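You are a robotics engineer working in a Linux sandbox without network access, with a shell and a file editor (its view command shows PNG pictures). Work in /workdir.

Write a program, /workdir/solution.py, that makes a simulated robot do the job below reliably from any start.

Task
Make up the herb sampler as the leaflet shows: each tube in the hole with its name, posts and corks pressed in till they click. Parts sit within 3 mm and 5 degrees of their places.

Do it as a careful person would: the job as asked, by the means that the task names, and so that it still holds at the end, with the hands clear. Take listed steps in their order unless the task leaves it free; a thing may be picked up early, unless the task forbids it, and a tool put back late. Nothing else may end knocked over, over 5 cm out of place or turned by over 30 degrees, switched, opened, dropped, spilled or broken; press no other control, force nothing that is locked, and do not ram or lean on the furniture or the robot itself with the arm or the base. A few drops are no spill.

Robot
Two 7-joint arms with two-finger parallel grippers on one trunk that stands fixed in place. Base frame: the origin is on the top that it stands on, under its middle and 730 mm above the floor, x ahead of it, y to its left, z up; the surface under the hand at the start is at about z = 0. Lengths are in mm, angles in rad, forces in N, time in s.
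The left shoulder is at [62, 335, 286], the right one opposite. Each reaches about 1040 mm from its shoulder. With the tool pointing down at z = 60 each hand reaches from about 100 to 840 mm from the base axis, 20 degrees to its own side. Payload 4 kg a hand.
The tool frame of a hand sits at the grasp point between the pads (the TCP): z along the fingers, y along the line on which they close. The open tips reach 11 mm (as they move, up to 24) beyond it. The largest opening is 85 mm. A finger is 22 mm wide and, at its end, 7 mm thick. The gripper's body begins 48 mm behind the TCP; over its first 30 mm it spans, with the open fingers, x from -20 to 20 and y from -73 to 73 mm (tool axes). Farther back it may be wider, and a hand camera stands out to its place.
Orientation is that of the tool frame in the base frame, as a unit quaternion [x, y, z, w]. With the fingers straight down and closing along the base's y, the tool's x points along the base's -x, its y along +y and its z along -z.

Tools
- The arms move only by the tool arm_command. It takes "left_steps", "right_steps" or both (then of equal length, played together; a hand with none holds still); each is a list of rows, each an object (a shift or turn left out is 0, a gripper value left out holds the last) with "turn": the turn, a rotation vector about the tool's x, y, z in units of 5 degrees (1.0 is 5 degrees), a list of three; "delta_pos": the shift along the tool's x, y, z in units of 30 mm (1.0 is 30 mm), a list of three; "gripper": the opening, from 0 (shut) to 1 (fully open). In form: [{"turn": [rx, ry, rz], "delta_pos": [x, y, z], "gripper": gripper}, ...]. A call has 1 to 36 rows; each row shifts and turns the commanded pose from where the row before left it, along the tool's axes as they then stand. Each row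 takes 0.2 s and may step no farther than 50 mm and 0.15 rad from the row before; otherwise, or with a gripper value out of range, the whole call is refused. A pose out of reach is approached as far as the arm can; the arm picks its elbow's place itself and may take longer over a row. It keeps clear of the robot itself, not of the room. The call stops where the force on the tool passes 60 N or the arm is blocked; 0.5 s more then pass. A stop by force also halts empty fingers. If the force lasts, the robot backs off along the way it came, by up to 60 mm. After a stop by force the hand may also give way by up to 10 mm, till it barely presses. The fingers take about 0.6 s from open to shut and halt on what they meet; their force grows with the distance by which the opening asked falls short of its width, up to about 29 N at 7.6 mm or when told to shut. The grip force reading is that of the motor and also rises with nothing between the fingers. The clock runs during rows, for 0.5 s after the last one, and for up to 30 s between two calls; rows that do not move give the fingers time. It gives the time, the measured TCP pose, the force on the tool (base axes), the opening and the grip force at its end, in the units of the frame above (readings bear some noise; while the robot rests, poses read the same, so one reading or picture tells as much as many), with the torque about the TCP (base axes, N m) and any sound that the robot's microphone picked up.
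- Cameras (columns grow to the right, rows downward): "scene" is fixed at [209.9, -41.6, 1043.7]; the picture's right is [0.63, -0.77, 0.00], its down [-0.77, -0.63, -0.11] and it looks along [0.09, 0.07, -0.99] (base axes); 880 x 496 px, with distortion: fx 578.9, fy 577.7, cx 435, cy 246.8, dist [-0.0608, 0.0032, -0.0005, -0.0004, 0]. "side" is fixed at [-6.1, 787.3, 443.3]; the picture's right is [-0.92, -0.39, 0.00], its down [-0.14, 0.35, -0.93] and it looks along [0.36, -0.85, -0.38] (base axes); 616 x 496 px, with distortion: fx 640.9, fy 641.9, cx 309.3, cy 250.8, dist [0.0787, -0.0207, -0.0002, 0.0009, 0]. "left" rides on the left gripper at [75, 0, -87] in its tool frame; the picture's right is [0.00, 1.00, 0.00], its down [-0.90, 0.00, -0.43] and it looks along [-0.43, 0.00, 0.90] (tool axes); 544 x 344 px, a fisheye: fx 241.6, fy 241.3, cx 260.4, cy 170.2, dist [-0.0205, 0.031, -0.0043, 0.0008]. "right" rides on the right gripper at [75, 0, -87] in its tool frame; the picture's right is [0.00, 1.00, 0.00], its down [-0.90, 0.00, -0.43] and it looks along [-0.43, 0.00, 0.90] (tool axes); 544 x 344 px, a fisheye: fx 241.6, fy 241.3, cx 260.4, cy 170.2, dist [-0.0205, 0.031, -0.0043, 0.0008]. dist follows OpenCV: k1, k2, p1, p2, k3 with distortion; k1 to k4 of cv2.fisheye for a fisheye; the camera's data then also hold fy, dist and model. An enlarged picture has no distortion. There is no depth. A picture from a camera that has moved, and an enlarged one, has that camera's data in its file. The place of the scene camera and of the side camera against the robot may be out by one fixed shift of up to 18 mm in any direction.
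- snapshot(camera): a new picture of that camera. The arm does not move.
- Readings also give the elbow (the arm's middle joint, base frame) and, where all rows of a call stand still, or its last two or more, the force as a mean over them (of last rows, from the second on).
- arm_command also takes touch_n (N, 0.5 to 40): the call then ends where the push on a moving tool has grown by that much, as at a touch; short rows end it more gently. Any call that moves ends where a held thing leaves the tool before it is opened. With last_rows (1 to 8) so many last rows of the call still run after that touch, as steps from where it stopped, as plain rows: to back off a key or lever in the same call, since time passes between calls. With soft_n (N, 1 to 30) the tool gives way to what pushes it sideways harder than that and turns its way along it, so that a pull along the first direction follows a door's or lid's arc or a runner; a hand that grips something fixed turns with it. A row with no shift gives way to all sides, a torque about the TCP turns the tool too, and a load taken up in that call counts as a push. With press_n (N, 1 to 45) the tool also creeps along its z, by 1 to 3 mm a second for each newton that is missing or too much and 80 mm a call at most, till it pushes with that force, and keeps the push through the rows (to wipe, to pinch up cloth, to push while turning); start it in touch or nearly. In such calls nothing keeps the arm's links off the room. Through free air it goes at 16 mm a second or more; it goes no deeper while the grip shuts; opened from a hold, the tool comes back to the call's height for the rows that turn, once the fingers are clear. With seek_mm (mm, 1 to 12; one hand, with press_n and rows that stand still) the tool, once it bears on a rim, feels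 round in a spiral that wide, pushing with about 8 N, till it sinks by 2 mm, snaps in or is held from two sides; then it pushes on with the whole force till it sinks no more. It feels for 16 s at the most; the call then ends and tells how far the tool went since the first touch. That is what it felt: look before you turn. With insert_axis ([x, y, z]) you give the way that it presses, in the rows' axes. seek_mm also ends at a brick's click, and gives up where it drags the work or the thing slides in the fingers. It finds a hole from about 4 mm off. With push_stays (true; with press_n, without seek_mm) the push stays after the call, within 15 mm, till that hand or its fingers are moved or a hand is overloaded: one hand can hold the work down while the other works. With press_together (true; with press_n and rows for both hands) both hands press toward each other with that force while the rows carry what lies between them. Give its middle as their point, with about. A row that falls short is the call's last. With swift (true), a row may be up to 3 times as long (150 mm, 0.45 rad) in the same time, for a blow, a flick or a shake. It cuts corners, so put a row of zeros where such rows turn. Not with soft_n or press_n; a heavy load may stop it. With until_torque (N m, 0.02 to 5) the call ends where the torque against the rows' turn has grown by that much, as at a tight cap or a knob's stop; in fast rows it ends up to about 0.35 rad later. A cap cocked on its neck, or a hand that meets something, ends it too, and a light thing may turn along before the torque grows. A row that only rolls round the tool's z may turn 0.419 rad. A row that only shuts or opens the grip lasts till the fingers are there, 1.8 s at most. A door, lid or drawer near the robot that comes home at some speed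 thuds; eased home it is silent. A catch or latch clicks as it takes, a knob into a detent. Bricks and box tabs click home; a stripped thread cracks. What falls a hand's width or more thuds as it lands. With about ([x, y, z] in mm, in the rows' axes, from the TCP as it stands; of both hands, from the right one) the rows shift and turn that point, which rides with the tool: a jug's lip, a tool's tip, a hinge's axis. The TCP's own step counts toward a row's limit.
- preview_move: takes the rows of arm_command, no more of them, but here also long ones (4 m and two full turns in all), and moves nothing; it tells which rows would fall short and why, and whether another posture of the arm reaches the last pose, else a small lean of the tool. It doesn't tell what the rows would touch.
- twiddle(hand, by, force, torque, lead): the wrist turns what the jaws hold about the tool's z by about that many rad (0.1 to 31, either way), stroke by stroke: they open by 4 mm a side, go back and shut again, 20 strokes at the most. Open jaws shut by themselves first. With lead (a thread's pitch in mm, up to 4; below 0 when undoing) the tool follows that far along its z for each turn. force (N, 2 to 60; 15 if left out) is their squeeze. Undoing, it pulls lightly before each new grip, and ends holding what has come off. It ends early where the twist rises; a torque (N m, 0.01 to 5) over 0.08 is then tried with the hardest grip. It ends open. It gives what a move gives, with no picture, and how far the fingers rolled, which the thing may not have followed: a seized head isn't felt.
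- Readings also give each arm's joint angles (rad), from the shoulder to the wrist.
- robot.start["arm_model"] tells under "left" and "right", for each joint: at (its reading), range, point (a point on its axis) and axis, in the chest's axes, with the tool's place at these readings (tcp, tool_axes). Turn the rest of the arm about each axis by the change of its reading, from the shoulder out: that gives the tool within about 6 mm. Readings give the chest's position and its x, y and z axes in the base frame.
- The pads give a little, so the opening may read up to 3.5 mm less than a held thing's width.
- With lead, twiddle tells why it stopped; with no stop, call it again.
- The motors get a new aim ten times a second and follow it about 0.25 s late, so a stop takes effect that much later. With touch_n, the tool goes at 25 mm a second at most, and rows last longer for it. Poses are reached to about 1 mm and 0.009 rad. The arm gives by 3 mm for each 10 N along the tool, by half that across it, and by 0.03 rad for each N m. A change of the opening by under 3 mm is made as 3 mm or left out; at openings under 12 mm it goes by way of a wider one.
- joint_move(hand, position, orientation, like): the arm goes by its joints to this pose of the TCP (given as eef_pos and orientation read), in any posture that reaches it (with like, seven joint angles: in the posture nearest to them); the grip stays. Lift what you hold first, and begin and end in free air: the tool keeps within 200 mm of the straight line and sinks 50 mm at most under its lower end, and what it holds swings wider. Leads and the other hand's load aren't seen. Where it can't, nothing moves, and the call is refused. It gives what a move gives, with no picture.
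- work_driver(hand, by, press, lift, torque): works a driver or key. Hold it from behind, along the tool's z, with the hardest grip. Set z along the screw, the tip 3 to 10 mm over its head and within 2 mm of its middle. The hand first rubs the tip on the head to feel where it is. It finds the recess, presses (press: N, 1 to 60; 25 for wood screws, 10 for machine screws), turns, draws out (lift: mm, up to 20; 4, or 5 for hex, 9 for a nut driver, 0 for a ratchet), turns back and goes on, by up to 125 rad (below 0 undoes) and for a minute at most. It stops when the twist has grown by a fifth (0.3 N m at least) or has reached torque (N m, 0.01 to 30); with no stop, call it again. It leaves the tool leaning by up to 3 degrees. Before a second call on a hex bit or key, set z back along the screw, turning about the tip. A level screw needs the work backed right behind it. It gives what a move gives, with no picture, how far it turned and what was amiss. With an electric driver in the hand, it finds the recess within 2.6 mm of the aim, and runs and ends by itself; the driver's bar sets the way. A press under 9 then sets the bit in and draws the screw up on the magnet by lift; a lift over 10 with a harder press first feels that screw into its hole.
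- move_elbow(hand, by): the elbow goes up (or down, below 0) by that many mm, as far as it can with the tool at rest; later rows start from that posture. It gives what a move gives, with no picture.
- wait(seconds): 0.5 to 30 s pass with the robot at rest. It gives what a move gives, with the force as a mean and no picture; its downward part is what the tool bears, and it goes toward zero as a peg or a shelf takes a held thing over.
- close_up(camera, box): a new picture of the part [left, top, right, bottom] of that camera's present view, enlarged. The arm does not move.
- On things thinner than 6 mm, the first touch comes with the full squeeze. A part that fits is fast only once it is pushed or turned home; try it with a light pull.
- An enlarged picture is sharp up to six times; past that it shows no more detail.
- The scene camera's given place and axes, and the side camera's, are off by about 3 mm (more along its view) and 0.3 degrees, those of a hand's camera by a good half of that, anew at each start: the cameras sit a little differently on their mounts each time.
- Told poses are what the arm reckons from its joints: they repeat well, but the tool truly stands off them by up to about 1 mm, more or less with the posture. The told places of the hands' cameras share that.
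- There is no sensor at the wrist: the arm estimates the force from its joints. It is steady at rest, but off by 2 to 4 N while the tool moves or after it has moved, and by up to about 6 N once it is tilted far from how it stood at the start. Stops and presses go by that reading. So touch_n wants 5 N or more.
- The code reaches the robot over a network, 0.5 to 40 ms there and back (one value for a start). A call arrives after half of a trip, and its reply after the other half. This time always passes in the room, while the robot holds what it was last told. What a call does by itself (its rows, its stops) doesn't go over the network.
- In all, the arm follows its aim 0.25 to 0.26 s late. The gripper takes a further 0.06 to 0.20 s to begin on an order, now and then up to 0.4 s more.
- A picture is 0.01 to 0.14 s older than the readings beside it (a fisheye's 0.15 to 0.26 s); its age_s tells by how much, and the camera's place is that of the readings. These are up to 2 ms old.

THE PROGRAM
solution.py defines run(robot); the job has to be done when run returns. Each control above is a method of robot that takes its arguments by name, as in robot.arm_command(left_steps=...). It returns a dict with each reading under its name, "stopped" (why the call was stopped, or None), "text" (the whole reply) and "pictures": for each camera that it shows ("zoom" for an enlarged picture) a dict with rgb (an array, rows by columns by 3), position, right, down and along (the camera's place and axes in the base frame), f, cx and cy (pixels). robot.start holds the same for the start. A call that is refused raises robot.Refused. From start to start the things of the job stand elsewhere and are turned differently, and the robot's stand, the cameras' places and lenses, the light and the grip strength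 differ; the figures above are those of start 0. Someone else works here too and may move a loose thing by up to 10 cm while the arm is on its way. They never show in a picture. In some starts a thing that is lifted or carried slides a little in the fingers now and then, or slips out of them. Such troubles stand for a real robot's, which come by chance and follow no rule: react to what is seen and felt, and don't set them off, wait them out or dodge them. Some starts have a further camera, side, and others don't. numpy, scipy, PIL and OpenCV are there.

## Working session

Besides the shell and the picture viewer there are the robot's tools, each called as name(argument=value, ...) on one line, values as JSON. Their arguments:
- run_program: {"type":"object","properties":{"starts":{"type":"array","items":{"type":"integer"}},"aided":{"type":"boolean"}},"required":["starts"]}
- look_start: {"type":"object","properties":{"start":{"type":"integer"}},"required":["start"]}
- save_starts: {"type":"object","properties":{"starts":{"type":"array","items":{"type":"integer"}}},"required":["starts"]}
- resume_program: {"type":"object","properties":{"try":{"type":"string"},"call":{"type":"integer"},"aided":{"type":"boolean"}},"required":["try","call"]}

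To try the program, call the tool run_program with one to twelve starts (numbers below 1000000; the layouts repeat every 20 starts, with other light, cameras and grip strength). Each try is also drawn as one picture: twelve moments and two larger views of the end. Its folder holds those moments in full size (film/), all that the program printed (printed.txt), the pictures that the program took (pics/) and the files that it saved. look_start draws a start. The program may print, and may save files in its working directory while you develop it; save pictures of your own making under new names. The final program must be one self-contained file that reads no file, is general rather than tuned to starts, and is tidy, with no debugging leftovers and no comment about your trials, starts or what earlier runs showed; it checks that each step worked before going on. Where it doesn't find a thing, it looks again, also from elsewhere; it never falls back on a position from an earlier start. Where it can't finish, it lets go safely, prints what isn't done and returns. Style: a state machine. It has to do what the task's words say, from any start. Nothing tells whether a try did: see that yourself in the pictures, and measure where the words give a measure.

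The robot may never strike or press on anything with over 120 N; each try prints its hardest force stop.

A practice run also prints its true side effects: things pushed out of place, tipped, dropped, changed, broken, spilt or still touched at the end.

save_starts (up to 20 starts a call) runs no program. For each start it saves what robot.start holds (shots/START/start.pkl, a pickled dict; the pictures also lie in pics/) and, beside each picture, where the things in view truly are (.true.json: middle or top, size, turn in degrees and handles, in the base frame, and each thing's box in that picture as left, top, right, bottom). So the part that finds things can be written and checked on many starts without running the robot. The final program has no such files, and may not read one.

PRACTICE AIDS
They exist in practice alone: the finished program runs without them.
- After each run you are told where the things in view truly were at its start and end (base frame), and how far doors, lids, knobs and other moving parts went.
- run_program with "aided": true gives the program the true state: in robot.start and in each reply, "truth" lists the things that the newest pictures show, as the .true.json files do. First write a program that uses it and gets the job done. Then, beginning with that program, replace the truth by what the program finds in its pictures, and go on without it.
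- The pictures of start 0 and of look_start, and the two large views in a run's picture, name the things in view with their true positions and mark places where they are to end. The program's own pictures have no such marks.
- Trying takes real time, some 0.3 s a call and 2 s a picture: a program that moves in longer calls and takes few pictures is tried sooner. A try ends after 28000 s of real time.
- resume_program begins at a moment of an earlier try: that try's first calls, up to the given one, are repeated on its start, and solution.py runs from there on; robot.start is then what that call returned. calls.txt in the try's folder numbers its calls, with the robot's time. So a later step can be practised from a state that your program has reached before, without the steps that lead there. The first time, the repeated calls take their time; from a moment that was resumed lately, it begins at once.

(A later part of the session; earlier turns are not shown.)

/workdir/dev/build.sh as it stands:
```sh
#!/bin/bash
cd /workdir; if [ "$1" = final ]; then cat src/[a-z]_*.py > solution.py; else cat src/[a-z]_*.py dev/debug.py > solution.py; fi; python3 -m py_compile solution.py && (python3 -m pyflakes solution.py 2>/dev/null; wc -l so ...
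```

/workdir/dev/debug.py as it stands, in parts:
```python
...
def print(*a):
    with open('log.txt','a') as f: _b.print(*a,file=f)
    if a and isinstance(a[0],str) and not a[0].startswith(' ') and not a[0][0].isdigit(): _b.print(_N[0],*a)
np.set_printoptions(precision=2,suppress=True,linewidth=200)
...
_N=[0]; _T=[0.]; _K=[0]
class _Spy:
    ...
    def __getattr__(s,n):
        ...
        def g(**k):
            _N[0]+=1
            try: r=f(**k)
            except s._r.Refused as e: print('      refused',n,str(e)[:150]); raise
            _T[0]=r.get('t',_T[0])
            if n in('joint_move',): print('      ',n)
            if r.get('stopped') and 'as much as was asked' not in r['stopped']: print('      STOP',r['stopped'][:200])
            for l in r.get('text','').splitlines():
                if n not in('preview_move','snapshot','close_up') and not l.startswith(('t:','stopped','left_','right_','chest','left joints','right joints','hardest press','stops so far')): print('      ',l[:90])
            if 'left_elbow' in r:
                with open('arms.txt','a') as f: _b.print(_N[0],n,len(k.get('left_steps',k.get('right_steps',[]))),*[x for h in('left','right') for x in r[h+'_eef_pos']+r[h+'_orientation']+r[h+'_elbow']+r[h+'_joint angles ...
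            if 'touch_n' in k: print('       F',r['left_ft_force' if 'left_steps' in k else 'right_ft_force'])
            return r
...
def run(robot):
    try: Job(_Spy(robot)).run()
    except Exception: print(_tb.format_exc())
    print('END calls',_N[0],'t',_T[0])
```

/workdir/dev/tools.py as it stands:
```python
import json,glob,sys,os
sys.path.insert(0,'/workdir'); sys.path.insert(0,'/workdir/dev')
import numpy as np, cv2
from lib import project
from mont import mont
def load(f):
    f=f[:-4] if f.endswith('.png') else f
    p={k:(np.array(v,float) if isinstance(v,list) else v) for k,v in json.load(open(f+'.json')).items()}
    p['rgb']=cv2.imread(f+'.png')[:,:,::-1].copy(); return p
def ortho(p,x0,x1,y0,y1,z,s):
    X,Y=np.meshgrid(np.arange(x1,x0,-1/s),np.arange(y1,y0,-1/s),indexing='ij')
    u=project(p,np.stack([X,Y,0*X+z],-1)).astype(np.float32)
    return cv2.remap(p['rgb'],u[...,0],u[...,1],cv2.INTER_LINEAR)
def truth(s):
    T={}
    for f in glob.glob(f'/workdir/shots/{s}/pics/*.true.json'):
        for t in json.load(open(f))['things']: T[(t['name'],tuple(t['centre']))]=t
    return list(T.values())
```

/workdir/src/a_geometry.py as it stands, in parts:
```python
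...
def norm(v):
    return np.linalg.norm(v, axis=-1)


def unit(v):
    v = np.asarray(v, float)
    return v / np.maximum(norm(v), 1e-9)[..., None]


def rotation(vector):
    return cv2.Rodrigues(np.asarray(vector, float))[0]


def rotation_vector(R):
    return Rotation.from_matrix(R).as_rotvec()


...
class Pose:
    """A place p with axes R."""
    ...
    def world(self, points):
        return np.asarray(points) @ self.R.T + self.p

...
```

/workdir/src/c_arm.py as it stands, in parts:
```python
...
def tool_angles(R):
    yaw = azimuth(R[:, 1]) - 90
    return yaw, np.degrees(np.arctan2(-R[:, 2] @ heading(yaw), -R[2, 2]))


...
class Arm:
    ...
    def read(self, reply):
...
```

run_program(starts=[100,105,106,107,108,109,110,111])

```text
start 100: the program ran to its end; ended at 0 s after 0 calls; force stops 0; side effects: none; picture: runs/025_start100/film.png
truly, at the start (base frame, mm): rack rail middle [408.0, 72.0, 16.0], turned -101.0 degrees; mint tube middle [330.0, 240.0, 68.0], turned -120.0 degrees; camomile tube middle [260.0, 360.0, 68.0], turned -105.0 degrees; hibiscus tube middle [330.0, 300.0, 68.0], turned -90.0 degrees; lavender tube middle [260.0, 300.0, 68.0], turned -75.0 degrees; marigold tube middle [260.0, 240.0, 68.0], turned -60.0 degrees; rack post middle [371.0, -151.0, 19.0], turned -162.0 degrees; rack post middle [250.0, -142.0, 19.0], turned 113.0 degrees; cork stopper middle [404.0, -318.0, 23.0], turned -164.0 degrees; cork stopper middle [354.0, -204.0, 23.0], turned 152.0 degrees; cork stopper middle [374.0, -267.0, 23.0], turned -65.0 degrees; cork stopper middle [326.0, -136.0, 23.0], turned -109.0 degrees; cork stopper middle [519.0, -254.0, 14.0], turned 124.0 degrees; herb sampler leaflet middle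 [588.0, 105.0, 133.0], turned -96.0 degrees; sampler board middle [330.0, 40.0, 19.0], turned -90.0 degrees; rack base middle [270.0, 40.0, 21.0], turned -90.0 degrees
truly, at the end (base frame, mm): rack rail middle [408.0, 72.0, 16.0], turned -101.0 degrees; mint tube middle [330.0, 240.0, 68.0], turned -120.0 degrees; camomile tube middle [260.0, 360.0, 68.0], turned -105.0 degrees; hibiscus tube middle [330.0, 300.0, 68.0], turned -90.0 degrees; lavender tube middle [260.0, 300.0, 68.0], turned -75.0 degrees; marigold tube middle [260.0, 240.0, 68.0], turned -60.0 degrees; rack post middle [371.0, -151.0, 19.0], turned -162.0 degrees; rack post middle [250.0, -142.0, 19.0], turned 113.0 degrees; cork stopper middle [404.0, -318.0, 23.0], turned -164.0 degrees; cork stopper middle [354.0, -204.0, 23.0], turned 152.0 degrees; cork stopper middle [374.0, -267.0, 23.0], turned -65.0 degrees; cork stopper middle [326.0, -136.0, 23.0], turned -109.0 degrees; cork stopper middle [519.0, -254.0, 14.0], turned 124.0 degrees; herb sampler leaflet middle [588.0, 105.0, 133.0], turned -96.0 degrees; sampler board middle [330.0, 40.0, 19.0], turned -90.0 degrees; rack base middle [270.0, 40.0, 21.0], turned -90.0 degrees
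1 Traceback (most recent call last):
  File "solution.py", line 1798, in run
    try: Job(_Spy(robot)).run()
         ~~~~~~~~~~~~~~~~~~~~^^
  File "solution.py", line 1298, in run
    state = state()
  File "solution.py", line 1770, in g
    r=f(self,*a,**k)
  File "solution.py", line 1459, in set_up
    room, pictures = self.room, self.scene_pictures()
                                ~~~~~~~~~~~~~~~~~~~^^
  File "solution.py", line 1324, in scene_pictures
    self.park_both()
    ~~~~~~~~~~~~~~^^
  File "solution.py", line 1321, in park_both
    arm.park()
    ~~~~~~~~^^
  File "solution.py", line 817, in park
    self.travel(self.pick_yaw(self.rest))
    ~~~~~~~~~~~^^^^^^^^^^^^^^^^^^^^^^^^^^
  File "solution.py", line 795, in travel
    self.raise_elbow()
    ~~~~~~~~~~~~~~~~^^
  File "solution.py", line 791, in raise_elbow
    self.read(self.robot.move_elbow(hand=self.name, by=float(top[2] - self.elbow[2])))
              ~~~~~~~~~~~~~~~~~~~~~^^^^^^^^^^^^^^^^^^^^^^^^^^^^^^^^^^^^^^^^^^^^^^^^^^
  File "solution.py", line 1742, in g
    try: r=f(**k)
           ^
UnboundLocalError: cannot access local variable 'f' where it is not associated with a value

1 END calls 1 t 0.0

start 105: the program ran to its end; ended at 0 s after 0 calls; force stops 0; side effects: none; picture: runs/025_start105/film.png
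truly, at the start (base frame, mm): rack rail middle [402.0, 79.0, 16.0], turned -83.0 degrees; mint tube middle [330.0, 240.0, 68.0], turned -120.0 degrees; camomile tube middle [260.0, 360.0, 68.0], turned -105.0 degrees; hibiscus tube middle [330.0, 300.0, 68.0], turned -90.0 degrees; lavender tube middle [260.0, 300.0, 68.0], turned -75.0 degrees; marigold tube middle [260.0, 240.0, 68.0], turned -60.0 degrees; rack post middle [499.0, -194.0, 9.0], turned -50.0 degrees; rack post middle [391.0, -193.0, 19.0], turned 91.0 degrees; cork stopper middle [335.0, -343.0, 14.0], turned 160.0 degrees; cork stopper middle [255.0, -220.0, 23.0], turned -90.0 degrees; cork stopper middle [444.0, -210.0, 23.0], turned 65.0 degrees; cork stopper middle [333.0, -148.0, 23.0], turned -143.0 degrees; cork stopper middle [327.0, -261.0, 23.0], turned 46.0 degrees; herb sampler leaflet middle [625.0, 45.0, 133.0], turned -91.0 degrees; sampler board middle [330.0, 40.0, 19.0], turned -90.0 degrees; rack base middle [270.0, 40.0, 21.0], turned -90.0 degrees
truly, at the end (base frame, mm): rack rail middle [402.0, 79.0, 16.0], turned -83.0 degrees; mint tube middle [330.0, 240.0, 68.0], turned -120.0 degrees; camomile tube middle [260.0, 360.0, 68.0], turned -105.0 degrees; hibiscus tube middle [330.0, 300.0, 68.0], turned -90.0 degrees; lavender tube middle [260.0, 300.0, 68.0], turned -75.0 degrees; marigold tube middle [260.0, 240.0, 68.0], turned -60.0 degrees; rack post middle [499.0, -194.0, 9.0], turned -50.0 degrees; rack post middle [391.0, -193.0, 19.0], turned 91.0 degrees; cork stopper middle [335.0, -343.0, 14.0], turned 160.0 degrees; cork stopper middle [255.0, -220.0, 23.0], turned -90.0 degrees; cork stopper middle [444.0, -210.0, 23.0], turned 65.0 degrees; cork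 stopper middle [333.0, -148.0, 23.0], turned -143.0 degrees; cork stopper middle [327.0, -261.0, 23.0], turned 46.0 degrees; herb sampler leaflet middle [625.0, 45.0, 133.0], turned -91.0 degrees; sampler board middle [330.0, 40.0, 19.0], turned -90.0 degrees; rack base middle [270.0, 40.0, 21.0], turned -90.0 degrees
1 Traceback (most recent call last):
  File "solution.py", line 1798, in run
    try: Job(_Spy(robot)).run()
         ~~~~~~~~~~~~~~~~~~~~^^
  File "solution.py", line 1298, in run
    state = state()
  File "solution.py", line 1770, in g
    r=f(self,*a,**k)
  File "solution.py", line 1459, in set_up
    room, pictures = self.room, self.scene_pictures()
                                ~~~~~~~~~~~~~~~~~~~^^
  File "solution.py", line 1324, in scene_pictures
    self.park_both()
    ~~~~~~~~~~~~~~^^
  File "solution.py", line 1321, in park_both
    arm.park()
    ~~~~~~~~^^
  File "solution.py", line 817, in park
    self.travel(self.pick_yaw(self.rest))
    ~~~~~~~~~~~^^^^^^^^^^^^^^^^^^^^^^^^^^
  File "solution.py", line 797, in travel
    if self.can_follow(across + [goal]):
       ~~~~~~~~~~~~~~~^^^^^^^^^^^^^^^^^
  File "solution.py", line 827, in can_follow
    reply = self.robot.preview_move(**{f'{self.name}_steps': rows[:MOST_ROWS]})
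  File "solution.py", line 1742, in g
    try: r=f(**k)
           ^
UnboundLocalError: cannot access local variable 'f' where it is not associated with a value

1 END calls 1 t 0.0

start 106: the program ran to its end; ended at 0 s after 0 calls; force stops 0; side effects: none; picture: runs/025_start106/film.png
truly, at the start (base frame, mm): rack rail middle [417.0, 187.0, 16.0], turned 80.0 degrees; mint tube middle [330.0, 240.0, 68.0], turned -120.0 degrees; camomile tube middle [260.0, 360.0, 68.0], turned -105.0 degrees; hibiscus tube middle [330.0, 300.0, 68.0], turned -90.0 degrees; lavender tube middle [260.0, 300.0, 68.0], turned -75.0 degrees; marigold tube middle [260.0, 240.0, 68.0], turned -60.0 degrees; rack post middle [393.0, -98.0, 19.0], turned -125.0 degrees; rack post middle [272.0, -126.0, 19.0], turned -133.0 degrees; cork stopper middle [408.0, -266.0, 23.0], turned -8.0 degrees; cork stopper middle [393.0, -331.0, 13.0], turned -160.0 degrees; cork stopper middle [286.0, -266.0, 23.0], turned 100.0 degrees; cork stopper middle [436.0, -22.0, 23.0], turned -130.0 degrees; cork stopper middle [280.0, -381.0, 13.0], turned -177.0 degrees; herb sampler leaflet middle [587.0, -30.0, 133.0], turned -90.0 degrees; rack base middle [270.0, 40.0, 21.0], turned -90.0 degrees; sampler board middle [330.0, 40.0, 19.0], turned -90.0 degrees
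truly, at the end (base frame, mm): rack rail middle [417.0, 187.0, 16.0], turned 80.0 degrees; mint tube middle [330.0, 240.0, 68.0], turned -120.0 degrees; camomile tube middle [260.0, 360.0, 68.0], turned -105.0 degrees; hibiscus tube middle [330.0, 300.0, 68.0], turned -90.0 degrees; lavender tube middle [260.0, 300.0, 68.0], turned -75.0 degrees; marigold tube middle [260.0, 240.0, 68.0], turned -60.0 degrees; rack post middle [393.0, -98.0, 19.0], turned -125.0 degrees; rack post middle [272.0, -126.0, 19.0], turned -133.0 degrees; cork stopper middle [408.0, -266.0, 23.0], turned -8.0 degrees; cork stopper middle [393.0, -331.0, 13.0], turned -160.0 degrees; cork stopper middle [286.0, -266.0, 23.0], turned 100.0 degrees; cork stopper middle [436.0, -22.0, 23.0], turned -130.0 degrees; cork stopper middle [280.0, -381.0, 13.0], turned -177.0 degrees; herb sampler leaflet middle [587.0, -30.0, 133.0], turned -90.0 degrees; rack base middle [270.0, 40.0, 21.0], turned -90.0 degrees; sampler board middle [330.0, 40.0, 19.0], turned -90.0 degrees
1 Traceback (most recent call last):
  File "solution.py", line 1798, in run
    try: Job(_Spy(robot)).run()
         ~~~~~~~~~~~~~~~~~~~~^^
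  File "solution.py", line 1298, in run
    state = state()
  File "solution.py", line 1770, in g
    r=f(self,*a,**k)
  File "solution.py", line 1459, in set_up
    room, pictures = self.room, self.scene_pictures()
                                ~~~~~~~~~~~~~~~~~~~^^
  File "solution.py", line 1324, in scene_pictures
    self.park_both()
    ~~~~~~~~~~~~~~^^
  File "solution.py", line 1321, in park_both
    arm.park()
    ~~~~~~~~^^
  File "solution.py", line 817, in park
    self.travel(self.pick_yaw(self.rest))
    ~~~~~~~~~~~^^^^^^^^^^^^^^^^^^^^^^^^^^
  File "solution.py", line 797, in travel
    if self.can_follow(across + [goal]):
       ~~~~~~~~~~~~~~~^^^^^^^^^^^^^^^^^
  File "solution.py", line 827, in can_follow
    reply = self.robot.preview_move(**{f'{self.name}_steps': rows[:MOST_ROWS]})
  File "solution.py", line 1742, in g
    try: r=f(**k)
           ^
UnboundLocalError: cannot access local variable 'f' where it is not associated with a value

1 END calls 1 t 0.0

start 107: the program ran to its end; ended at 0 s after 0 calls; force stops 0; side effects: none; picture: runs/025_start107/film.png
truly, at the start (base frame, mm): rack rail middle [366.0, -13.0, 16.0], turned 93.0 degrees; mint tube middle [330.0, 240.0, 68.0], turned -120.0 degrees; camomile tube middle [260.0, 360.0, 68.0], turned -105.0 degrees; hibiscus tube middle [330.0, 300.0, 68.0], turned -90.0 degrees; lavender tube middle [260.0, 300.0, 68.0], turned -75.0 degrees; marigold tube middle [260.0, 240.0, 68.0], turned -60.0 degrees; rack post middle [438.0, -42.0, 19.0], turned -137.0 degrees; rack post middle [429.0, -188.0, 19.0], turned 167.0 degrees; cork stopper middle [254.0, -211.0, 23.0], turned 180.0 degrees; cork stopper middle [403.0, -334.0, 13.0], turned 5.0 degrees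; cork stopper middle [260.0, -266.0, 23.0], turned 39.0 degrees; cork stopper middle [449.0, 14.0, 23.0], turned -21.0 degrees; cork stopper middle [292.0, -314.0, 23.0], turned -85.0 degrees; herb sampler leaflet middle [599.0, -55.0, 133.0], turned -86.0 degrees; sampler board middle [330.0, 40.0, 19.0], turned -90.0 degrees; rack base middle [270.0, 40.0, 21.0], turned -90.0 degrees
truly, at the end (base frame, mm): rack rail middle [366.0, -13.0, 16.0], turned 93.0 degrees; mint tube middle [330.0, 240.0, 68.0], turned -120.0 degrees; camomile tube middle [260.0, 360.0, 68.0], turned -105.0 degrees; hibiscus tube middle [330.0, 300.0, 68.0], turned -90.0 degrees; lavender tube middle [260.0, 300.0, 68.0], turned -75.0 degrees; marigold tube middle [260.0, 240.0, 68.0], turned -60.0 degrees; rack post middle [438.0, -42.0, 19.0], turned -137.0 degrees; rack post middle [429.0, -188.0, 19.0], turned 167.0 degrees; cork stopper middle [254.0, -211.0, 23.0], turned 180.0 degrees; cork stopper middle [403.0, -334.0, 13.0], turned 5.0 degrees; cork stopper middle [260.0, -266.0, 23.0], turned 39.0 degrees; cork stopper middle [449.0, 14.0, 23.0], turned -21.0 degrees; cork stopper middle [292.0, -314.0, 23.0], turned -85.0 degrees; herb sampler leaflet middle [599.0, -55.0, 133.0], turned -86.0 degrees; sampler board middle [330.0, 40.0, 19.0], turned -90.0 degrees; rack base middle [270.0, 40.0, 21.0], turned -90.0 degrees
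1 Traceback (most recent call last):
  File "solution.py", line 1798, in run
    try: Job(_Spy(robot)).run()
         ~~~~~~~~~~~~~~~~~~~~^^
  File "solution.py", line 1298, in run
    state = state()
  File "solution.py", line 1770, in g
    r=f(self,*a,**k)
  File "solution.py", line 1459, in set_up
    room, pictures = self.room, self.scene_pictures()
                                ~~~~~~~~~~~~~~~~~~~^^
  File "solution.py", line 1324, in scene_pictures
    self.park_both()
    ~~~~~~~~~~~~~~^^
  File "solution.py", line 1321, in park_both
    arm.park()
    ~~~~~~~~^^
  File "solution.py", line 817, in park
    self.travel(self.pick_yaw(self.rest))
    ~~~~~~~~~~~^^^^^^^^^^^^^^^^^^^^^^^^^^
  File "solution.py", line 797, in travel
    if self.can_follow(across + [goal]):
       ~~~~~~~~~~~~~~~^^^^^^^^^^^^^^^^^
  File "solution.py", line 827, in can_follow
    reply = self.robot.preview_move(**{f'{self.name}_steps': rows[:MOST_ROWS]})
  File "solution.py", line 1742, in g
    try: r=f(**k)
           ^
UnboundLocalError: cannot access local variable 'f' where it is not associated with a value

1 END calls 1 t 0.0

start 108: the program ran to its end; ended at 0 s after 0 calls; force stops 0; side effects: none; picture: runs/025_start108/film.png
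truly, at the start (base frame, mm): rack rail middle [340.0, 90.0, 16.0], turned -90.0 degrees; mint tube middle [280.0, 290.0, 68.0], turned -120.0 degrees; camomile tube middle [210.0, 410.0, 68.0], turned -105.0 degrees; hibiscus tube middle [280.0, 350.0, 68.0], turned -90.0 degrees; lavender tube middle [210.0, 350.0, 68.0], turned -75.0 degrees; marigold tube middle [210.0, 290.0, 68.0], turned -60.0 degrees; rack post middle [283.0, 30.0, 19.0], turned 153.0 degrees; rack post middle [259.0, -258.0, 19.0], turned -151.0 degrees; cork stopper middle [228.0, -133.0, 23.0], turned 85.0 degrees; cork stopper middle [376.0, -261.0, 23.0], turned -4.0 degrees; cork stopper middle [343.0, -138.0, 23.0], turned -162.0 degrees; cork stopper middle [461.0, -112.0, 13.0], turned 19.0 degrees; cork stopper middle [310.0, -218.0, 23.0], turned 157.0 degrees; herb sampler leaflet middle [565.0, 19.0, 133.0], turned -87.0 degrees; sampler board middle [280.0, 90.0, 19.0], turned -90.0 degrees; rack base middle [220.0, 90.0, 21.0], turned -90.0 degrees
truly, at the end (base frame, mm): rack rail middle [340.0, 90.0, 16.0], turned -90.0 degrees; mint tube middle [280.0, 290.0, 68.0], turned -120.0 degrees; camomile tube middle [210.0, 410.0, 68.0], turned -105.0 degrees; hibiscus tube middle [280.0, 350.0, 68.0], turned -90.0 degrees; lavender tube middle [210.0, 350.0, 68.0], turned -75.0 degrees; marigold tube middle [210.0, 290.0, 68.0], turned -60.0 degrees; rack post middle [283.0, 30.0, 19.0], turned 153.0 degrees; rack post middle [259.0, -258.0, 19.0], turned -151.0 degrees; cork stopper middle [228.0, -133.0, 23.0], turned 85.0 degrees; cork stopper middle [376.0, -261.0, 23.0], turned -4.0 degrees; cork stopper middle [343.0, -138.0, 23.0], turned -162.0 degrees; cork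 stopper middle [461.0, -112.0, 13.0], turned 19.0 degrees; cork stopper middle [310.0, -218.0, 23.0], turned 157.0 degrees; herb sampler leaflet middle [565.0, 19.0, 133.0], turned -87.0 degrees; sampler board middle [280.0, 90.0, 19.0], turned -90.0 degrees; rack base middle [220.0, 90.0, 21.0], turned -90.0 degrees
1 Traceback (most recent call last):
  File "solution.py", line 1798, in run
    try: Job(_Spy(robot)).run()
         ~~~~~~~~~~~~~~~~~~~~^^
  File "solution.py", line 1298, in run
    state = state()
  File "solution.py", line 1770, in g
    r=f(self,*a,**k)
  File "solution.py", line 1459, in set_up
    room, pictures = self.room, self.scene_pictures()
                                ~~~~~~~~~~~~~~~~~~~^^
  File "solution.py", line 1324, in scene_pictures
    self.park_both()
    ~~~~~~~~~~~~~~^^
  File "solution.py", line 1321, in park_both
    arm.park()
    ~~~~~~~~^^
  File "solution.py", line 815, in park
    self.detour(self.pick_yaw(self.rest))
    ~~~~~~~~~~~^^^^^^^^^^^^^^^^^^^^^^^^^^
  File "solution.py", line 836, in detour
    self.move(start)
    ~~~~~~~~~^^^^^^^
  File "solution.py", line 746, in move
    stopped = self.command(rows[first:first + MOST_ROWS])
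  File "solution.py", line 720, in command
    reply = self.robot.arm_command(**{f'{self.name}_steps': rows}, **options)
  File "solution.py", line 1742, in g
    try: r=f(**k)
           ^
UnboundLocalError: cannot access local variable 'f' where it is not associated with a value

1 END calls 1 t 0.0

start 109: the program ran to its end; ended at 0 s after 0 calls; force stops 0; side effects: none; picture: runs/025_start109/film.png
truly, at the start (base frame, mm): rack rail middle [412.0, 112.0, 16.0], turned -95.0 degrees; mint tube middle [330.0, 140.0, 68.0], turned -120.0 degrees; camomile tube middle [260.0, 260.0, 68.0], turned -105.0 degrees; hibiscus tube middle [330.0, 200.0, 68.0], turned -90.0 degrees; lavender tube middle [260.0, 200.0, 68.0], turned -75.0 degrees; marigold tube middle [260.0, 140.0, 68.0], turned -60.0 degrees; rack post middle [424.0, -125.0, 19.0], turned 140.0 degrees; rack post middle [363.0, -380.0, 19.0], turned 164.0 degrees; cork stopper middle [347.0, -309.0, 23.0], turned -168.0 degrees; cork stopper middle [287.0, -332.0, 23.0], turned -54.0 degrees; cork stopper middle [424.0, -343.0, 23.0], turned 140.0 degrees; cork stopper middle [308.0, -238.0, 23.0], turned -168.0 degrees; cork stopper middle [335.0, -474.0, 13.0], turned -33.0 degrees; herb sampler leaflet middle [616.0, -82.0, 133.0], turned -93.0 degrees; sampler board middle [330.0, -60.0, 19.0], turned -90.0 degrees; rack base middle [270.0, -60.0, 21.0], turned -90.0 degrees
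truly, at the end (base frame, mm): rack rail middle [412.0, 112.0, 16.0], turned -95.0 degrees; mint tube middle [330.0, 140.0, 68.0], turned -120.0 degrees; camomile tube middle [260.0, 260.0, 68.0], turned -105.0 degrees; hibiscus tube middle [330.0, 200.0, 68.0], turned -90.0 degrees; lavender tube middle [260.0, 200.0, 68.0], turned -75.0 degrees; marigold tube middle [260.0, 140.0, 68.0], turned -60.0 degrees; rack post middle [424.0, -125.0, 19.0], turned 140.0 degrees; rack post middle [363.0, -380.0, 19.0], turned 164.0 degrees; cork stopper middle [347.0, -309.0, 23.0], turned -168.0 degrees; cork stopper middle [287.0, -332.0, 23.0], turned -54.0 degrees; cork stopper middle [424.0, -343.0, 23.0], turned 140.0 degrees; cork stopper middle [308.0, -238.0, 23.0], turned -168.0 degrees; cork stopper middle [335.0, -474.0, 13.0], turned -33.0 degrees; herb sampler leaflet middle [616.0, -82.0, 133.0], turned -93.0 degrees; sampler board middle [330.0, -60.0, 19.0], turned -90.0 degrees; rack base middle [270.0, -60.0, 21.0], turned -90.0 degrees
1 Traceback (most recent call last):
  File "solution.py", line 1798, in run
    try: Job(_Spy(robot)).run()
         ~~~~~~~~~~~~~~~~~~~~^^
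  File "solution.py", line 1298, in run
    state = state()
  File "solution.py", line 1770, in g
    r=f(self,*a,**k)
  File "solution.py", line 1459, in set_up
    room, pictures = self.room, self.scene_pictures()
                                ~~~~~~~~~~~~~~~~~~~^^
  File "solution.py", line 1324, in scene_pictures
    self.park_both()
    ~~~~~~~~~~~~~~^^
  File "solution.py", line 1321, in park_both
    arm.park()
    ~~~~~~~~^^
  File "solution.py", line 817, in park
    self.travel(self.pick_yaw(self.rest))
    ~~~~~~~~~~~^^^^^^^^^^^^^^^^^^^^^^^^^^
  File "solution.py", line 797, in travel
    if self.can_follow(across + [goal]):
       ~~~~~~~~~~~~~~~^^^^^^^^^^^^^^^^^
  File "solution.py", line 827, in can_follow
    reply = self.robot.preview_move(**{f'{self.name}_steps': rows[:MOST_ROWS]})
  File "solution.py", line 1742, in g
    try: r=f(**k)
           ^
UnboundLocalError: cannot access local variable 'f' where it is not associated with a value

1 END calls 1 t 0.0

start 110: the program ran to its end; ended at 0 s after 0 calls; force stops 0; side effects: none; picture: runs/025_start110/film.png
truly, at the start (base frame, mm): rack rail middle [390.0, 40.0, 16.0], turned -90.0 degrees; mint tube middle [330.0, 240.0, 68.0], turned -120.0 degrees; camomile tube middle [260.0, 360.0, 68.0], turned -105.0 degrees; hibiscus tube middle [330.0, 300.0, 68.0], turned -90.0 degrees; lavender tube middle [260.0, 300.0, 68.0], turned -75.0 degrees; marigold tube middle [260.0, 240.0, 68.0], turned -60.0 degrees; rack post middle [339.0, 33.0, 19.0], turned -142.0 degrees; rack post middle [310.0, -237.0, 19.0], turned 131.0 degrees; cork stopper middle [310.0, -309.0, 23.0], turned -130.0 degrees; cork stopper middle [265.0, -149.0, 23.0], turned 118.0 degrees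; cork stopper middle [255.0, -280.0, 23.0], turned -90.0 degrees; cork stopper middle [335.0, -157.0, 23.0], turned 38.0 degrees; cork stopper middle [402.0, -334.0, 13.0], turned -176.0 degrees; herb sampler leaflet middle [602.0, -8.0, 133.0], turned -89.0 degrees; sampler board middle [330.0, 40.0, 19.0], turned -90.0 degrees; rack base middle [270.0, 40.0, 21.0], turned -90.0 degrees
truly, at the end (base frame, mm): rack rail middle [390.0, 40.0, 16.0], turned -90.0 degrees; mint tube middle [330.0, 240.0, 68.0], turned -120.0 degrees; camomile tube middle [260.0, 360.0, 68.0], turned -105.0 degrees; hibiscus tube middle [330.0, 300.0, 68.0], turned -90.0 degrees; lavender tube middle [260.0, 300.0, 68.0], turned -75.0 degrees; marigold tube middle [260.0, 240.0, 68.0], turned -60.0 degrees; rack post middle [339.0, 33.0, 19.0], turned -142.0 degrees; rack post middle [310.0, -237.0, 19.0], turned 131.0 degrees; cork stopper middle [310.0, -309.0, 23.0], turned -130.0 degrees; cork stopper middle [265.0, -149.0, 23.0], turned 118.0 degrees; cork stopper middle [255.0, -280.0, 23.0], turned -90.0 degrees; cork stopper middle [335.0, -157.0, 23.0], turned 38.0 degrees; cork stopper middle [402.0, -334.0, 13.0], turned -176.0 degrees; herb sampler leaflet middle [602.0, -8.0, 133.0], turned -89.0 degrees; sampler board middle [330.0, 40.0, 19.0], turned -90.0 degrees; rack base middle [270.0, 40.0, 21.0], turned -90.0 degrees
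1 Traceback (most recent call last):
  File "solution.py", line 1798, in run
    try: Job(_Spy(robot)).run()
         ~~~~~~~~~~~~~~~~~~~~^^
  File "solution.py", line 1298, in run
    state = state()
  File "solution.py", line 1770, in g
    r=f(self,*a,**k)
  File "solution.py", line 1459, in set_up
    room, pictures = self.room, self.scene_pictures()
                                ~~~~~~~~~~~~~~~~~~~^^
  File "solution.py", line 1324, in scene_pictures
    self.park_both()
    ~~~~~~~~~~~~~~^^
  File "solution.py", line 1321, in park_both
    arm.park()
    ~~~~~~~~^^
  File "solution.py", line 817, in park
    self.travel(self.pick_yaw(self.rest))
    ~~~~~~~~~~~^^^^^^^^^^^^^^^^^^^^^^^^^^
  File "solution.py", line 797, in travel
    if self.can_follow(across + [goal]):
       ~~~~~~~~~~~~~~~^^^^^^^^^^^^^^^^^
  File "solution.py", line 827, in can_follow
    reply = self.robot.preview_move(**{f'{self.name}_steps': rows[:MOST_ROWS]})
  File "solution.py", line 1742, in g
    try: r=f(**k)
           ^
UnboundLocalError: cannot access local variable 'f' where it is not associated with a value

1 END calls 1 t 0.0

start 111: the program ran to its end; ended at 0 s after 0 calls; force stops 0; side effects: none; picture: runs/025_start111/film.png
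truly, at the start (base frame, mm): rack rail middle [416.0, 19.0, 16.0], turned 99.0 degrees; mint tube middle [330.0, 140.0, 68.0], turned -120.0 degrees; camomile tube middle [260.0, 260.0, 68.0], turned -105.0 degrees; hibiscus tube middle [330.0, 200.0, 68.0], turned -90.0 degrees; lavender tube middle [260.0, 200.0, 68.0], turned -75.0 degrees; marigold tube middle [260.0, 140.0, 68.0], turned -60.0 degrees; rack post middle [472.0, -268.0, 9.0], turned -20.0 degrees; rack post middle [285.0, -340.0, 19.0], turned 156.0 degrees; cork stopper middle [267.0, -253.0, 23.0], turned 158.0 degrees; cork stopper middle [378.0, -390.0, 23.0], turned 125.0 degrees; cork stopper middle [378.0, -318.0, 23.0], turned -59.0 degrees; cork stopper middle [466.0, -171.0, 13.0], turned -107.0 degrees; cork stopper middle [318.0, -394.0, 23.0], turned 147.0 degrees; herb sampler leaflet middle [585.0, -60.0, 133.0], turned -90.0 degrees; sampler board middle [330.0, -60.0, 19.0], turned -90.0 degrees; rack base middle [270.0, -60.0, 21.0], turned -90.0 degrees
truly, at the end (base frame, mm): rack rail middle [416.0, 19.0, 16.0], turned 99.0 degrees; mint tube middle [330.0, 140.0, 68.0], turned -120.0 degrees; camomile tube middle [260.0, 260.0, 68.0], turned -105.0 degrees; hibiscus tube middle [330.0, 200.0, 68.0], turned -90.0 degrees; lavender tube middle [260.0, 200.0, 68.0], turned -75.0 degrees; marigold tube middle [260.0, 140.0, 68.0], turned -60.0 degrees; rack post middle [472.0, -268.0, 9.0], turned -20.0 degrees; rack post middle [285.0, -340.0, 19.0], turned 156.0 degrees; cork stopper middle [267.0, -253.0, 23.0], turned 158.0 degrees; cork stopper middle [378.0, -390.0, 23.0], turned 125.0 degrees; cork stopper middle [378.0, -318.0, 23.0], turned -59.0 degrees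; cork stopper middle [466.0, -171.0, 13.0], turned -107.0 degrees; cork stopper middle [318.0, -394.0, 23.0], turned 147.0 degrees; herb sampler leaflet middle [585.0, -60.0, 133.0], turned -90.0 degrees; sampler board middle [330.0, -60.0, 19.0], turned -90.0 degrees; rack base middle [270.0, -60.0, 21.0], turned -90.0 degrees
1 Traceback (most recent call last):
  File "solution.py", line 1798, in run
    try: Job(_Spy(robot)).run()
         ~~~~~~~~~~~~~~~~~~~~^^
  File "solution.py", line 1298, in run
    state = state()
  File "solution.py", line 1770, in g
    r=f(self,*a,**k)
  File "solution.py", line 1459, in set_up
    room, pictures = self.room, self.scene_pictures()
                                ~~~~~~~~~~~~~~~~~~~^^
  File "solution.py", line 1324, in scene_pictures
    self.park_both()
    ~~~~~~~~~~~~~~^^
  File "solution.py", line 1321, in park_both
    arm.park()
    ~~~~~~~~^^
  File "solution.py", line 817, in park
    self.travel(self.pick_yaw(self.rest))
    ~~~~~~~~~~~^^^^^^^^^^^^^^^^^^^^^^^^^^
  File "solution.py", line 797, in travel
    if self.can_follow(across + [goal]):
       ~~~~~~~~~~~~~~~^^^^^^^^^^^^^^^^^
  File "solution.py", line 827, in can_follow
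    reply = self.robot.preview_move(**{f'{self.name}_steps': rows[:MOST_ROWS]})
  File "solution.py", line 1742, in g
    try: r=f(**k)
           ^
UnboundLocalError: cannot access local variable 'f' where it is not associated with a value

1 END calls 1 t 0.0
```

```bash
cd /workdir; python3 - <<'E'
p='/workdir/dev/debug.py'; s=open(p).read()
s=s.replace("with open('arms.txt','a') as f:","with open('arms.txt','a') as fh:").replace("r[h+'_joint angles']],file=f)","r[h+'_joint angles']],file=fh)")
s=s.replace("for x in r[h+'_eef_pos']+r[h+'_orientation']+r[h+'_elbow']+r[h+'_joint angles']]","for q in('_eef_pos','_orientation','_elbow','_joint angles') for x in r[h+q]]")
s=s.replace("except Exception: print(_tb.format_exc())","except Exception as e: print(' '+_tb.format_exc()); print('CRASH',repr(e)[:100])")
s=s.replace("    if a and isinstance(a[0],str) and not a[0].startswith(' ') and not a[0][0].isdigit(): _b.print(_N[0],*a)","    if a and isinstance(a[0],str) and not a[0].startswith((' ','END')) and not a[0][0].isdigit(): _b.print(_N[0],' '.join(map(str,a))[:90])")
open(p,'w').write(s)
E
grep -n "arms.txt" dev/debug.py; dev/build.sh; rm -rf runs/025_*
```

```text
29:                with open('arms.txt','a') as fh: _b.print(_N[0],n,len(k.get('left_steps',k.get('right_steps',[]))),*[x for h in('left','right') for q in('_eef_pos','_orientation','_elbow','_joint angles') for x in r[h+q]],file=fh)
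1800 solution.py
```

run_program(starts=[100])

```text
start 100: the program ran to its end; ended at 828 s after 731 calls; force stops 0; side effects: none; picture: runs/026_start100/film.png
truly, at the start (base frame, mm): rack rail middle [408.0, 72.0, 16.0], turned -101.0 degrees; mint tube middle [330.0, 240.0, 68.0], turned -120.0 degrees; camomile tube middle [260.0, 360.0, 68.0], turned -105.0 degrees; hibiscus tube middle [330.0, 300.0, 68.0], turned -90.0 degrees; lavender tube middle [260.0, 300.0, 68.0], turned -75.0 degrees; marigold tube middle [260.0, 240.0, 68.0], turned -60.0 degrees; rack post middle [371.0, -151.0, 19.0], turned -162.0 degrees; rack post middle [250.0, -142.0, 19.0], turned 113.0 degrees; cork stopper middle [404.0, -318.0, 23.0], turned -164.0 degrees; cork stopper middle [354.0, -204.0, 23.0], turned 152.0 degrees; cork stopper middle [374.0, -267.0, 23.0], turned -65.0 degrees; cork stopper middle [326.0, -136.0, 23.0], turned -109.0 degrees; cork stopper middle [519.0, -254.0, 14.0], turned 124.0 degrees; herb sampler leaflet middle [588.0, 105.0, 133.0], turned -96.0 degrees; sampler board middle [330.0, 40.0, 19.0], turned -90.0 degrees; rack base middle [270.0, 40.0, 21.0], turned -90.0 degrees
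truly, at the end (base frame, mm): rack rail middle [270.0, 39.0, 86.0], turned -90.0 degrees; mint tube middle [270.0, 123.0, 78.0], turned -120.0 degrees; camomile tube middle [270.0, 81.0, 78.0], turned -179.0 degrees; hibiscus tube middle [270.0, 39.0, 78.0], turned -72.0 degrees; lavender tube middle [270.0, -3.0, 78.0], turned 46.0 degrees; marigold tube middle [270.0, -46.0, 78.0], turned -89.0 degrees; rack post middle [270.0, -79.0, 56.0], turned -18.0 degrees; rack post middle [270.0, 157.0, 56.0], turned -72.0 degrees; cork stopper middle [270.0, 39.0, 136.0], turned -118.0 degrees; cork stopper middle [270.0, -3.0, 136.0], turned 152.0 degrees; cork stopper middle [270.0, 81.0, 136.0], turned -26.0 degrees; cork stopper middle [270.0, -45.0, 136.0], turned -108.0 degrees; cork stopper middle [270.0, 123.0, 136.0], turned -114.0 degrees
129 approach: the right arm stopped: stopped in row 7 (right hand): the arm was blocked (upper
```

```bash
cd /workdir; cat > dev/arms.py <<'E'
import sys; exec(open('/workdir/dev/dv.py').read())
def rows(run):
    out=[]
    for l in open(f'/workdir/runs/{run}/arms.txt'):
        w=l.split(); v=np.array(w[3:],float).reshape(2,17); out.append((int(w[0]),w[1],int(w[2]),v))
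    return out
if __name__=='__main__':
    run,h,a,b=sys.argv[1],int(sys.argv[2]),int(sys.argv[3]),int(sys.argv[4])
    for n,k,r,v in rows(run):
        if a<=n<=b:
            v=v[h]; R=Rotation.from_quat(v[3:7]).as_matrix(); print(n,k[:9],r,v[:3].round(),np.round(tool_angles(R)),'E',v[7:10].round(),'q',v[10:])
E
python3 dev/arms.py 026_start100 1 112 135; grep -n -A3 STOP runs/026_start100/log.txt | head
```

```text
113 arm_comma 1 [ 380. -459.  300.] [-15.   0.] E [ 130. -293.  699.] q [ 0.61  0.17  1.18  1.79 -0.17  1.29 -2.79]
114 arm_comma 7 [ 380. -459.  300.] [-15.   0.] E [ 130. -293.  699.] q [ 0.61  0.17  1.18  1.79 -0.17  1.29 -2.79]
115 arm_comma 5 [ 380. -459.  300.] [-15.   0.] E [ 130. -293.  699.] q [ 0.61  0.17  1.18  1.79 -0.17  1.29 -2.79]
116 arm_comma 1 [ 380. -459.  300.] [-15.   0.] E [ 130. -293.  699.] q [ 0.61  0.17  1.18  1.79 -0.17  1.29 -2.79]
117 arm_comma 16 [ 380. -459.  300.] [-15.   0.] E [ 130. -293.  699.] q [ 0.61  0.17  1.18  1.79 -0.17  1.29 -2.79]
118 arm_comma 1 [ 380. -460.  300.] [-15.   0.] E [ 130. -293.  699.] q [ 0.61  0.17  1.18  1.79 -0.17  1.29 -2.79]
120 arm_comma 4 [ 380. -459.  300.] [-15.   0.] E [ 130. -293.  699.] q [ 0.61  0.17  1.18  1.79 -0.17  1.29 -2.79]
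121 arm_comma 7 [ 380. -459.  300.] [-15.   0.] E [ 130. -293.  699.] q [ 0.61  0.17  1.18  1.79 -0.17  1.29 -2.79]
122 arm_comma 1 [ 380. -460.  300.] [-15.   0.] E [ 130. -293.  699.] q [ 0.61  0.17  1.18  1.79 -0.17  1.29 -2.79]
124 arm_comma 7 [ 382. -416.  300.] [36.  7.] E [ 130. -290.  699.] q [ 0.62  0.18  0.95  1.76 -0.04  1.35 -2.17]
125 arm_comma 7 [ 383. -372.  301.] [86. 15.] E [  92. -308.  705.] q [ 0.78  0.08  0.73  1.85  0.22  1.27 -1.75]
126 arm_comma 7 [ 385. -328.  300.] [-222.   23.] E [  36. -378.  703.] q [ 0.99 -0.14  0.58  2.07  0.5   1.07 -1.36]
127 arm_comma 7 [ 386. -284.  300.] [-171.   30.] E [   0. -494.  669.] q [ 1.18 -0.44  0.67  2.27  0.62  0.8  -0.69]
128 move_elbo 0 [ 386. -284.  300.] [-171.   30.] E [ -34. -426.  685.] q [ 0.75 -0.33  0.43  2.26  0.34  0.68 -0.36]
129 arm_comma 7 [ 389. -244.  299.] [-122.   37.] E [  41. -573.  629.] q [ 1.45 -0.63  1.14  2.2   0.21  0.74  0.65]
130 arm_comma 1 [ 389. -244.  299.] [-122.   37.] E [  41. -573.  629.] q [ 1.45 -0.63  1.14  2.2   0.21  0.74  0.65]
131 move_elbo 0 [ 389. -244.  299.] [-122.   37.] E [  17. -389.  700.] q [ 0.83 -0.18  0.99  2.19 -0.58  0.88  1.53]
133 arm_comma 7 [ 383. -395.  300.] [-152.   11.] E [  43. -347.  706.] q [ 0.49 -0.07  0.79  1.95 -0.1   1.11  0.83]
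134 arm_comma 3 [ 380. -460.  300.] [-165.   -0.] E [ 118. -315.  702.] q [ 0.38  0.13  0.87  1.79 -0.1   1.28  0.78]
39:      STOP stopped in row 7 (right hand): the arm was blocked (upper arm on something outside); the commanded pose is now the measured one
40-       the right upper arm leant on something, up to 20 N
41-approach: the right arm stopped: stopped in row 7 (right hand): the arm was blocked (upper arm on something outside); the commanded pose is now the measured one
42-129 t152 c20 RECOVER
```

```bash
cd /workdir; cat > dev/t12.py <<'E'
exec(open('/workdir/dev/arms.py').read().split("if __name__")[0])
S=pickle.load(open('/workdir/shots/0/start.pkl','rb'))
def fk(h,q):
    m=S['arm_model'][('left','right')[h]]; T=Pose(S['chest position']); P=[];A=[]
    for a,a0,p,ax in zip(q,m['at'],m['point'],m['axis']):
        P.append(T.world(p)); A.append(T.R@ax); T=T@Pose(p,rotation((a-a0)*unit(ax)))@Pose(-np.array(p))
    return T@Pose(m['tcp'],np.array(m['tool_axes']).T),np.array(P),np.array(A)
def sim(h,q,goal,n,W=np.ones(7),k=0,home=None):
    q=q.copy(); T0=fk(h,q)[0]; rv=rotation_vector(goal.R@T0.R.T)
    for s in np.linspace(0,1,3*n+1)[1:]:
        G=Pose(T0.p+s*(goal.p-T0.p),rotation(s*rv)@T0.R)
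        T,P,A=fk(h,q); J=np.c_[np.cross(A,T.p-P)/300,A].T*W
        e=np.r_[(G.p-T.p)/300,rotation_vector(G.R@T.R.T)]
        Ji=np.linalg.pinv(J); q=q+W*(Ji@e)
        if k: q=q+k*(np.eye(7)-Ji@J)@(home-q)
    return q
D=rows(sys.argv[1]); out=[]
for (n0,_,_,v0),(n1,kind,r,v1) in zip(D,D[1:]):
    for h in(0,1):
        if kind=='arm_command' and abs(v1[h,10:]-v0[h,10:]).max()>.15:
            g=fk(h,v1[h,10:])[0]; q=sim(h,v0[h,10:],g,r); e=fk(h,q)[1][3]; e1=fk(h,v1[h,10:])[1][3]
            out.append((n1,h,r,norm(e-e1),norm(v1[h,7:10]-v0[h,7:10])))
            if 123<n1<130: print(n1,e,e1,v1[h,7:10])
out=np.array(out); print(len(out),np.percentile(out[:,3],[50,75,90,97,100])); print(out[np.argsort(-out[:,3])[:8]])
E
python3 dev/t12.py 026_start100
```

```text
124 [ 130.61 -288.26  698.63] [ 130.11 -289.78  698.86] [ 130.  -290.1  698.9]
125 [  92.32 -306.76  704.78] [  92.38 -307.65  704.82] [  92.1 -308.   705.2]
126 [  35.09 -376.54  703.31] [  35.89 -378.28  703.16] [  36.1 -378.   702.9]
127 [   2.79 -497.87  667.45] [  -0.09 -493.57  668.86] [   0.  -494.   668.8]
129 [  48.69 -588.31  617.92] [  40.7  -572.63  629.19] [  41.1 -573.1  628.9]
161 [ 1.34  2.36  3.96 13.47 48.35]
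[[225.     0.     6.    48.35 262.19]
 [166.     1.     7.    21.01 154.03]
 [129.     1.     7.    20.9  174.4 ]
 [203.     1.     7.    19.54 122.89]
 [167.     1.     7.    17.62 147.89]
 [ 76.     1.     6.    12.44  83.94]
 [ 49.     0.     4.     7.43  76.32]
 [481.     0.     5.     5.86  77.89]]
```

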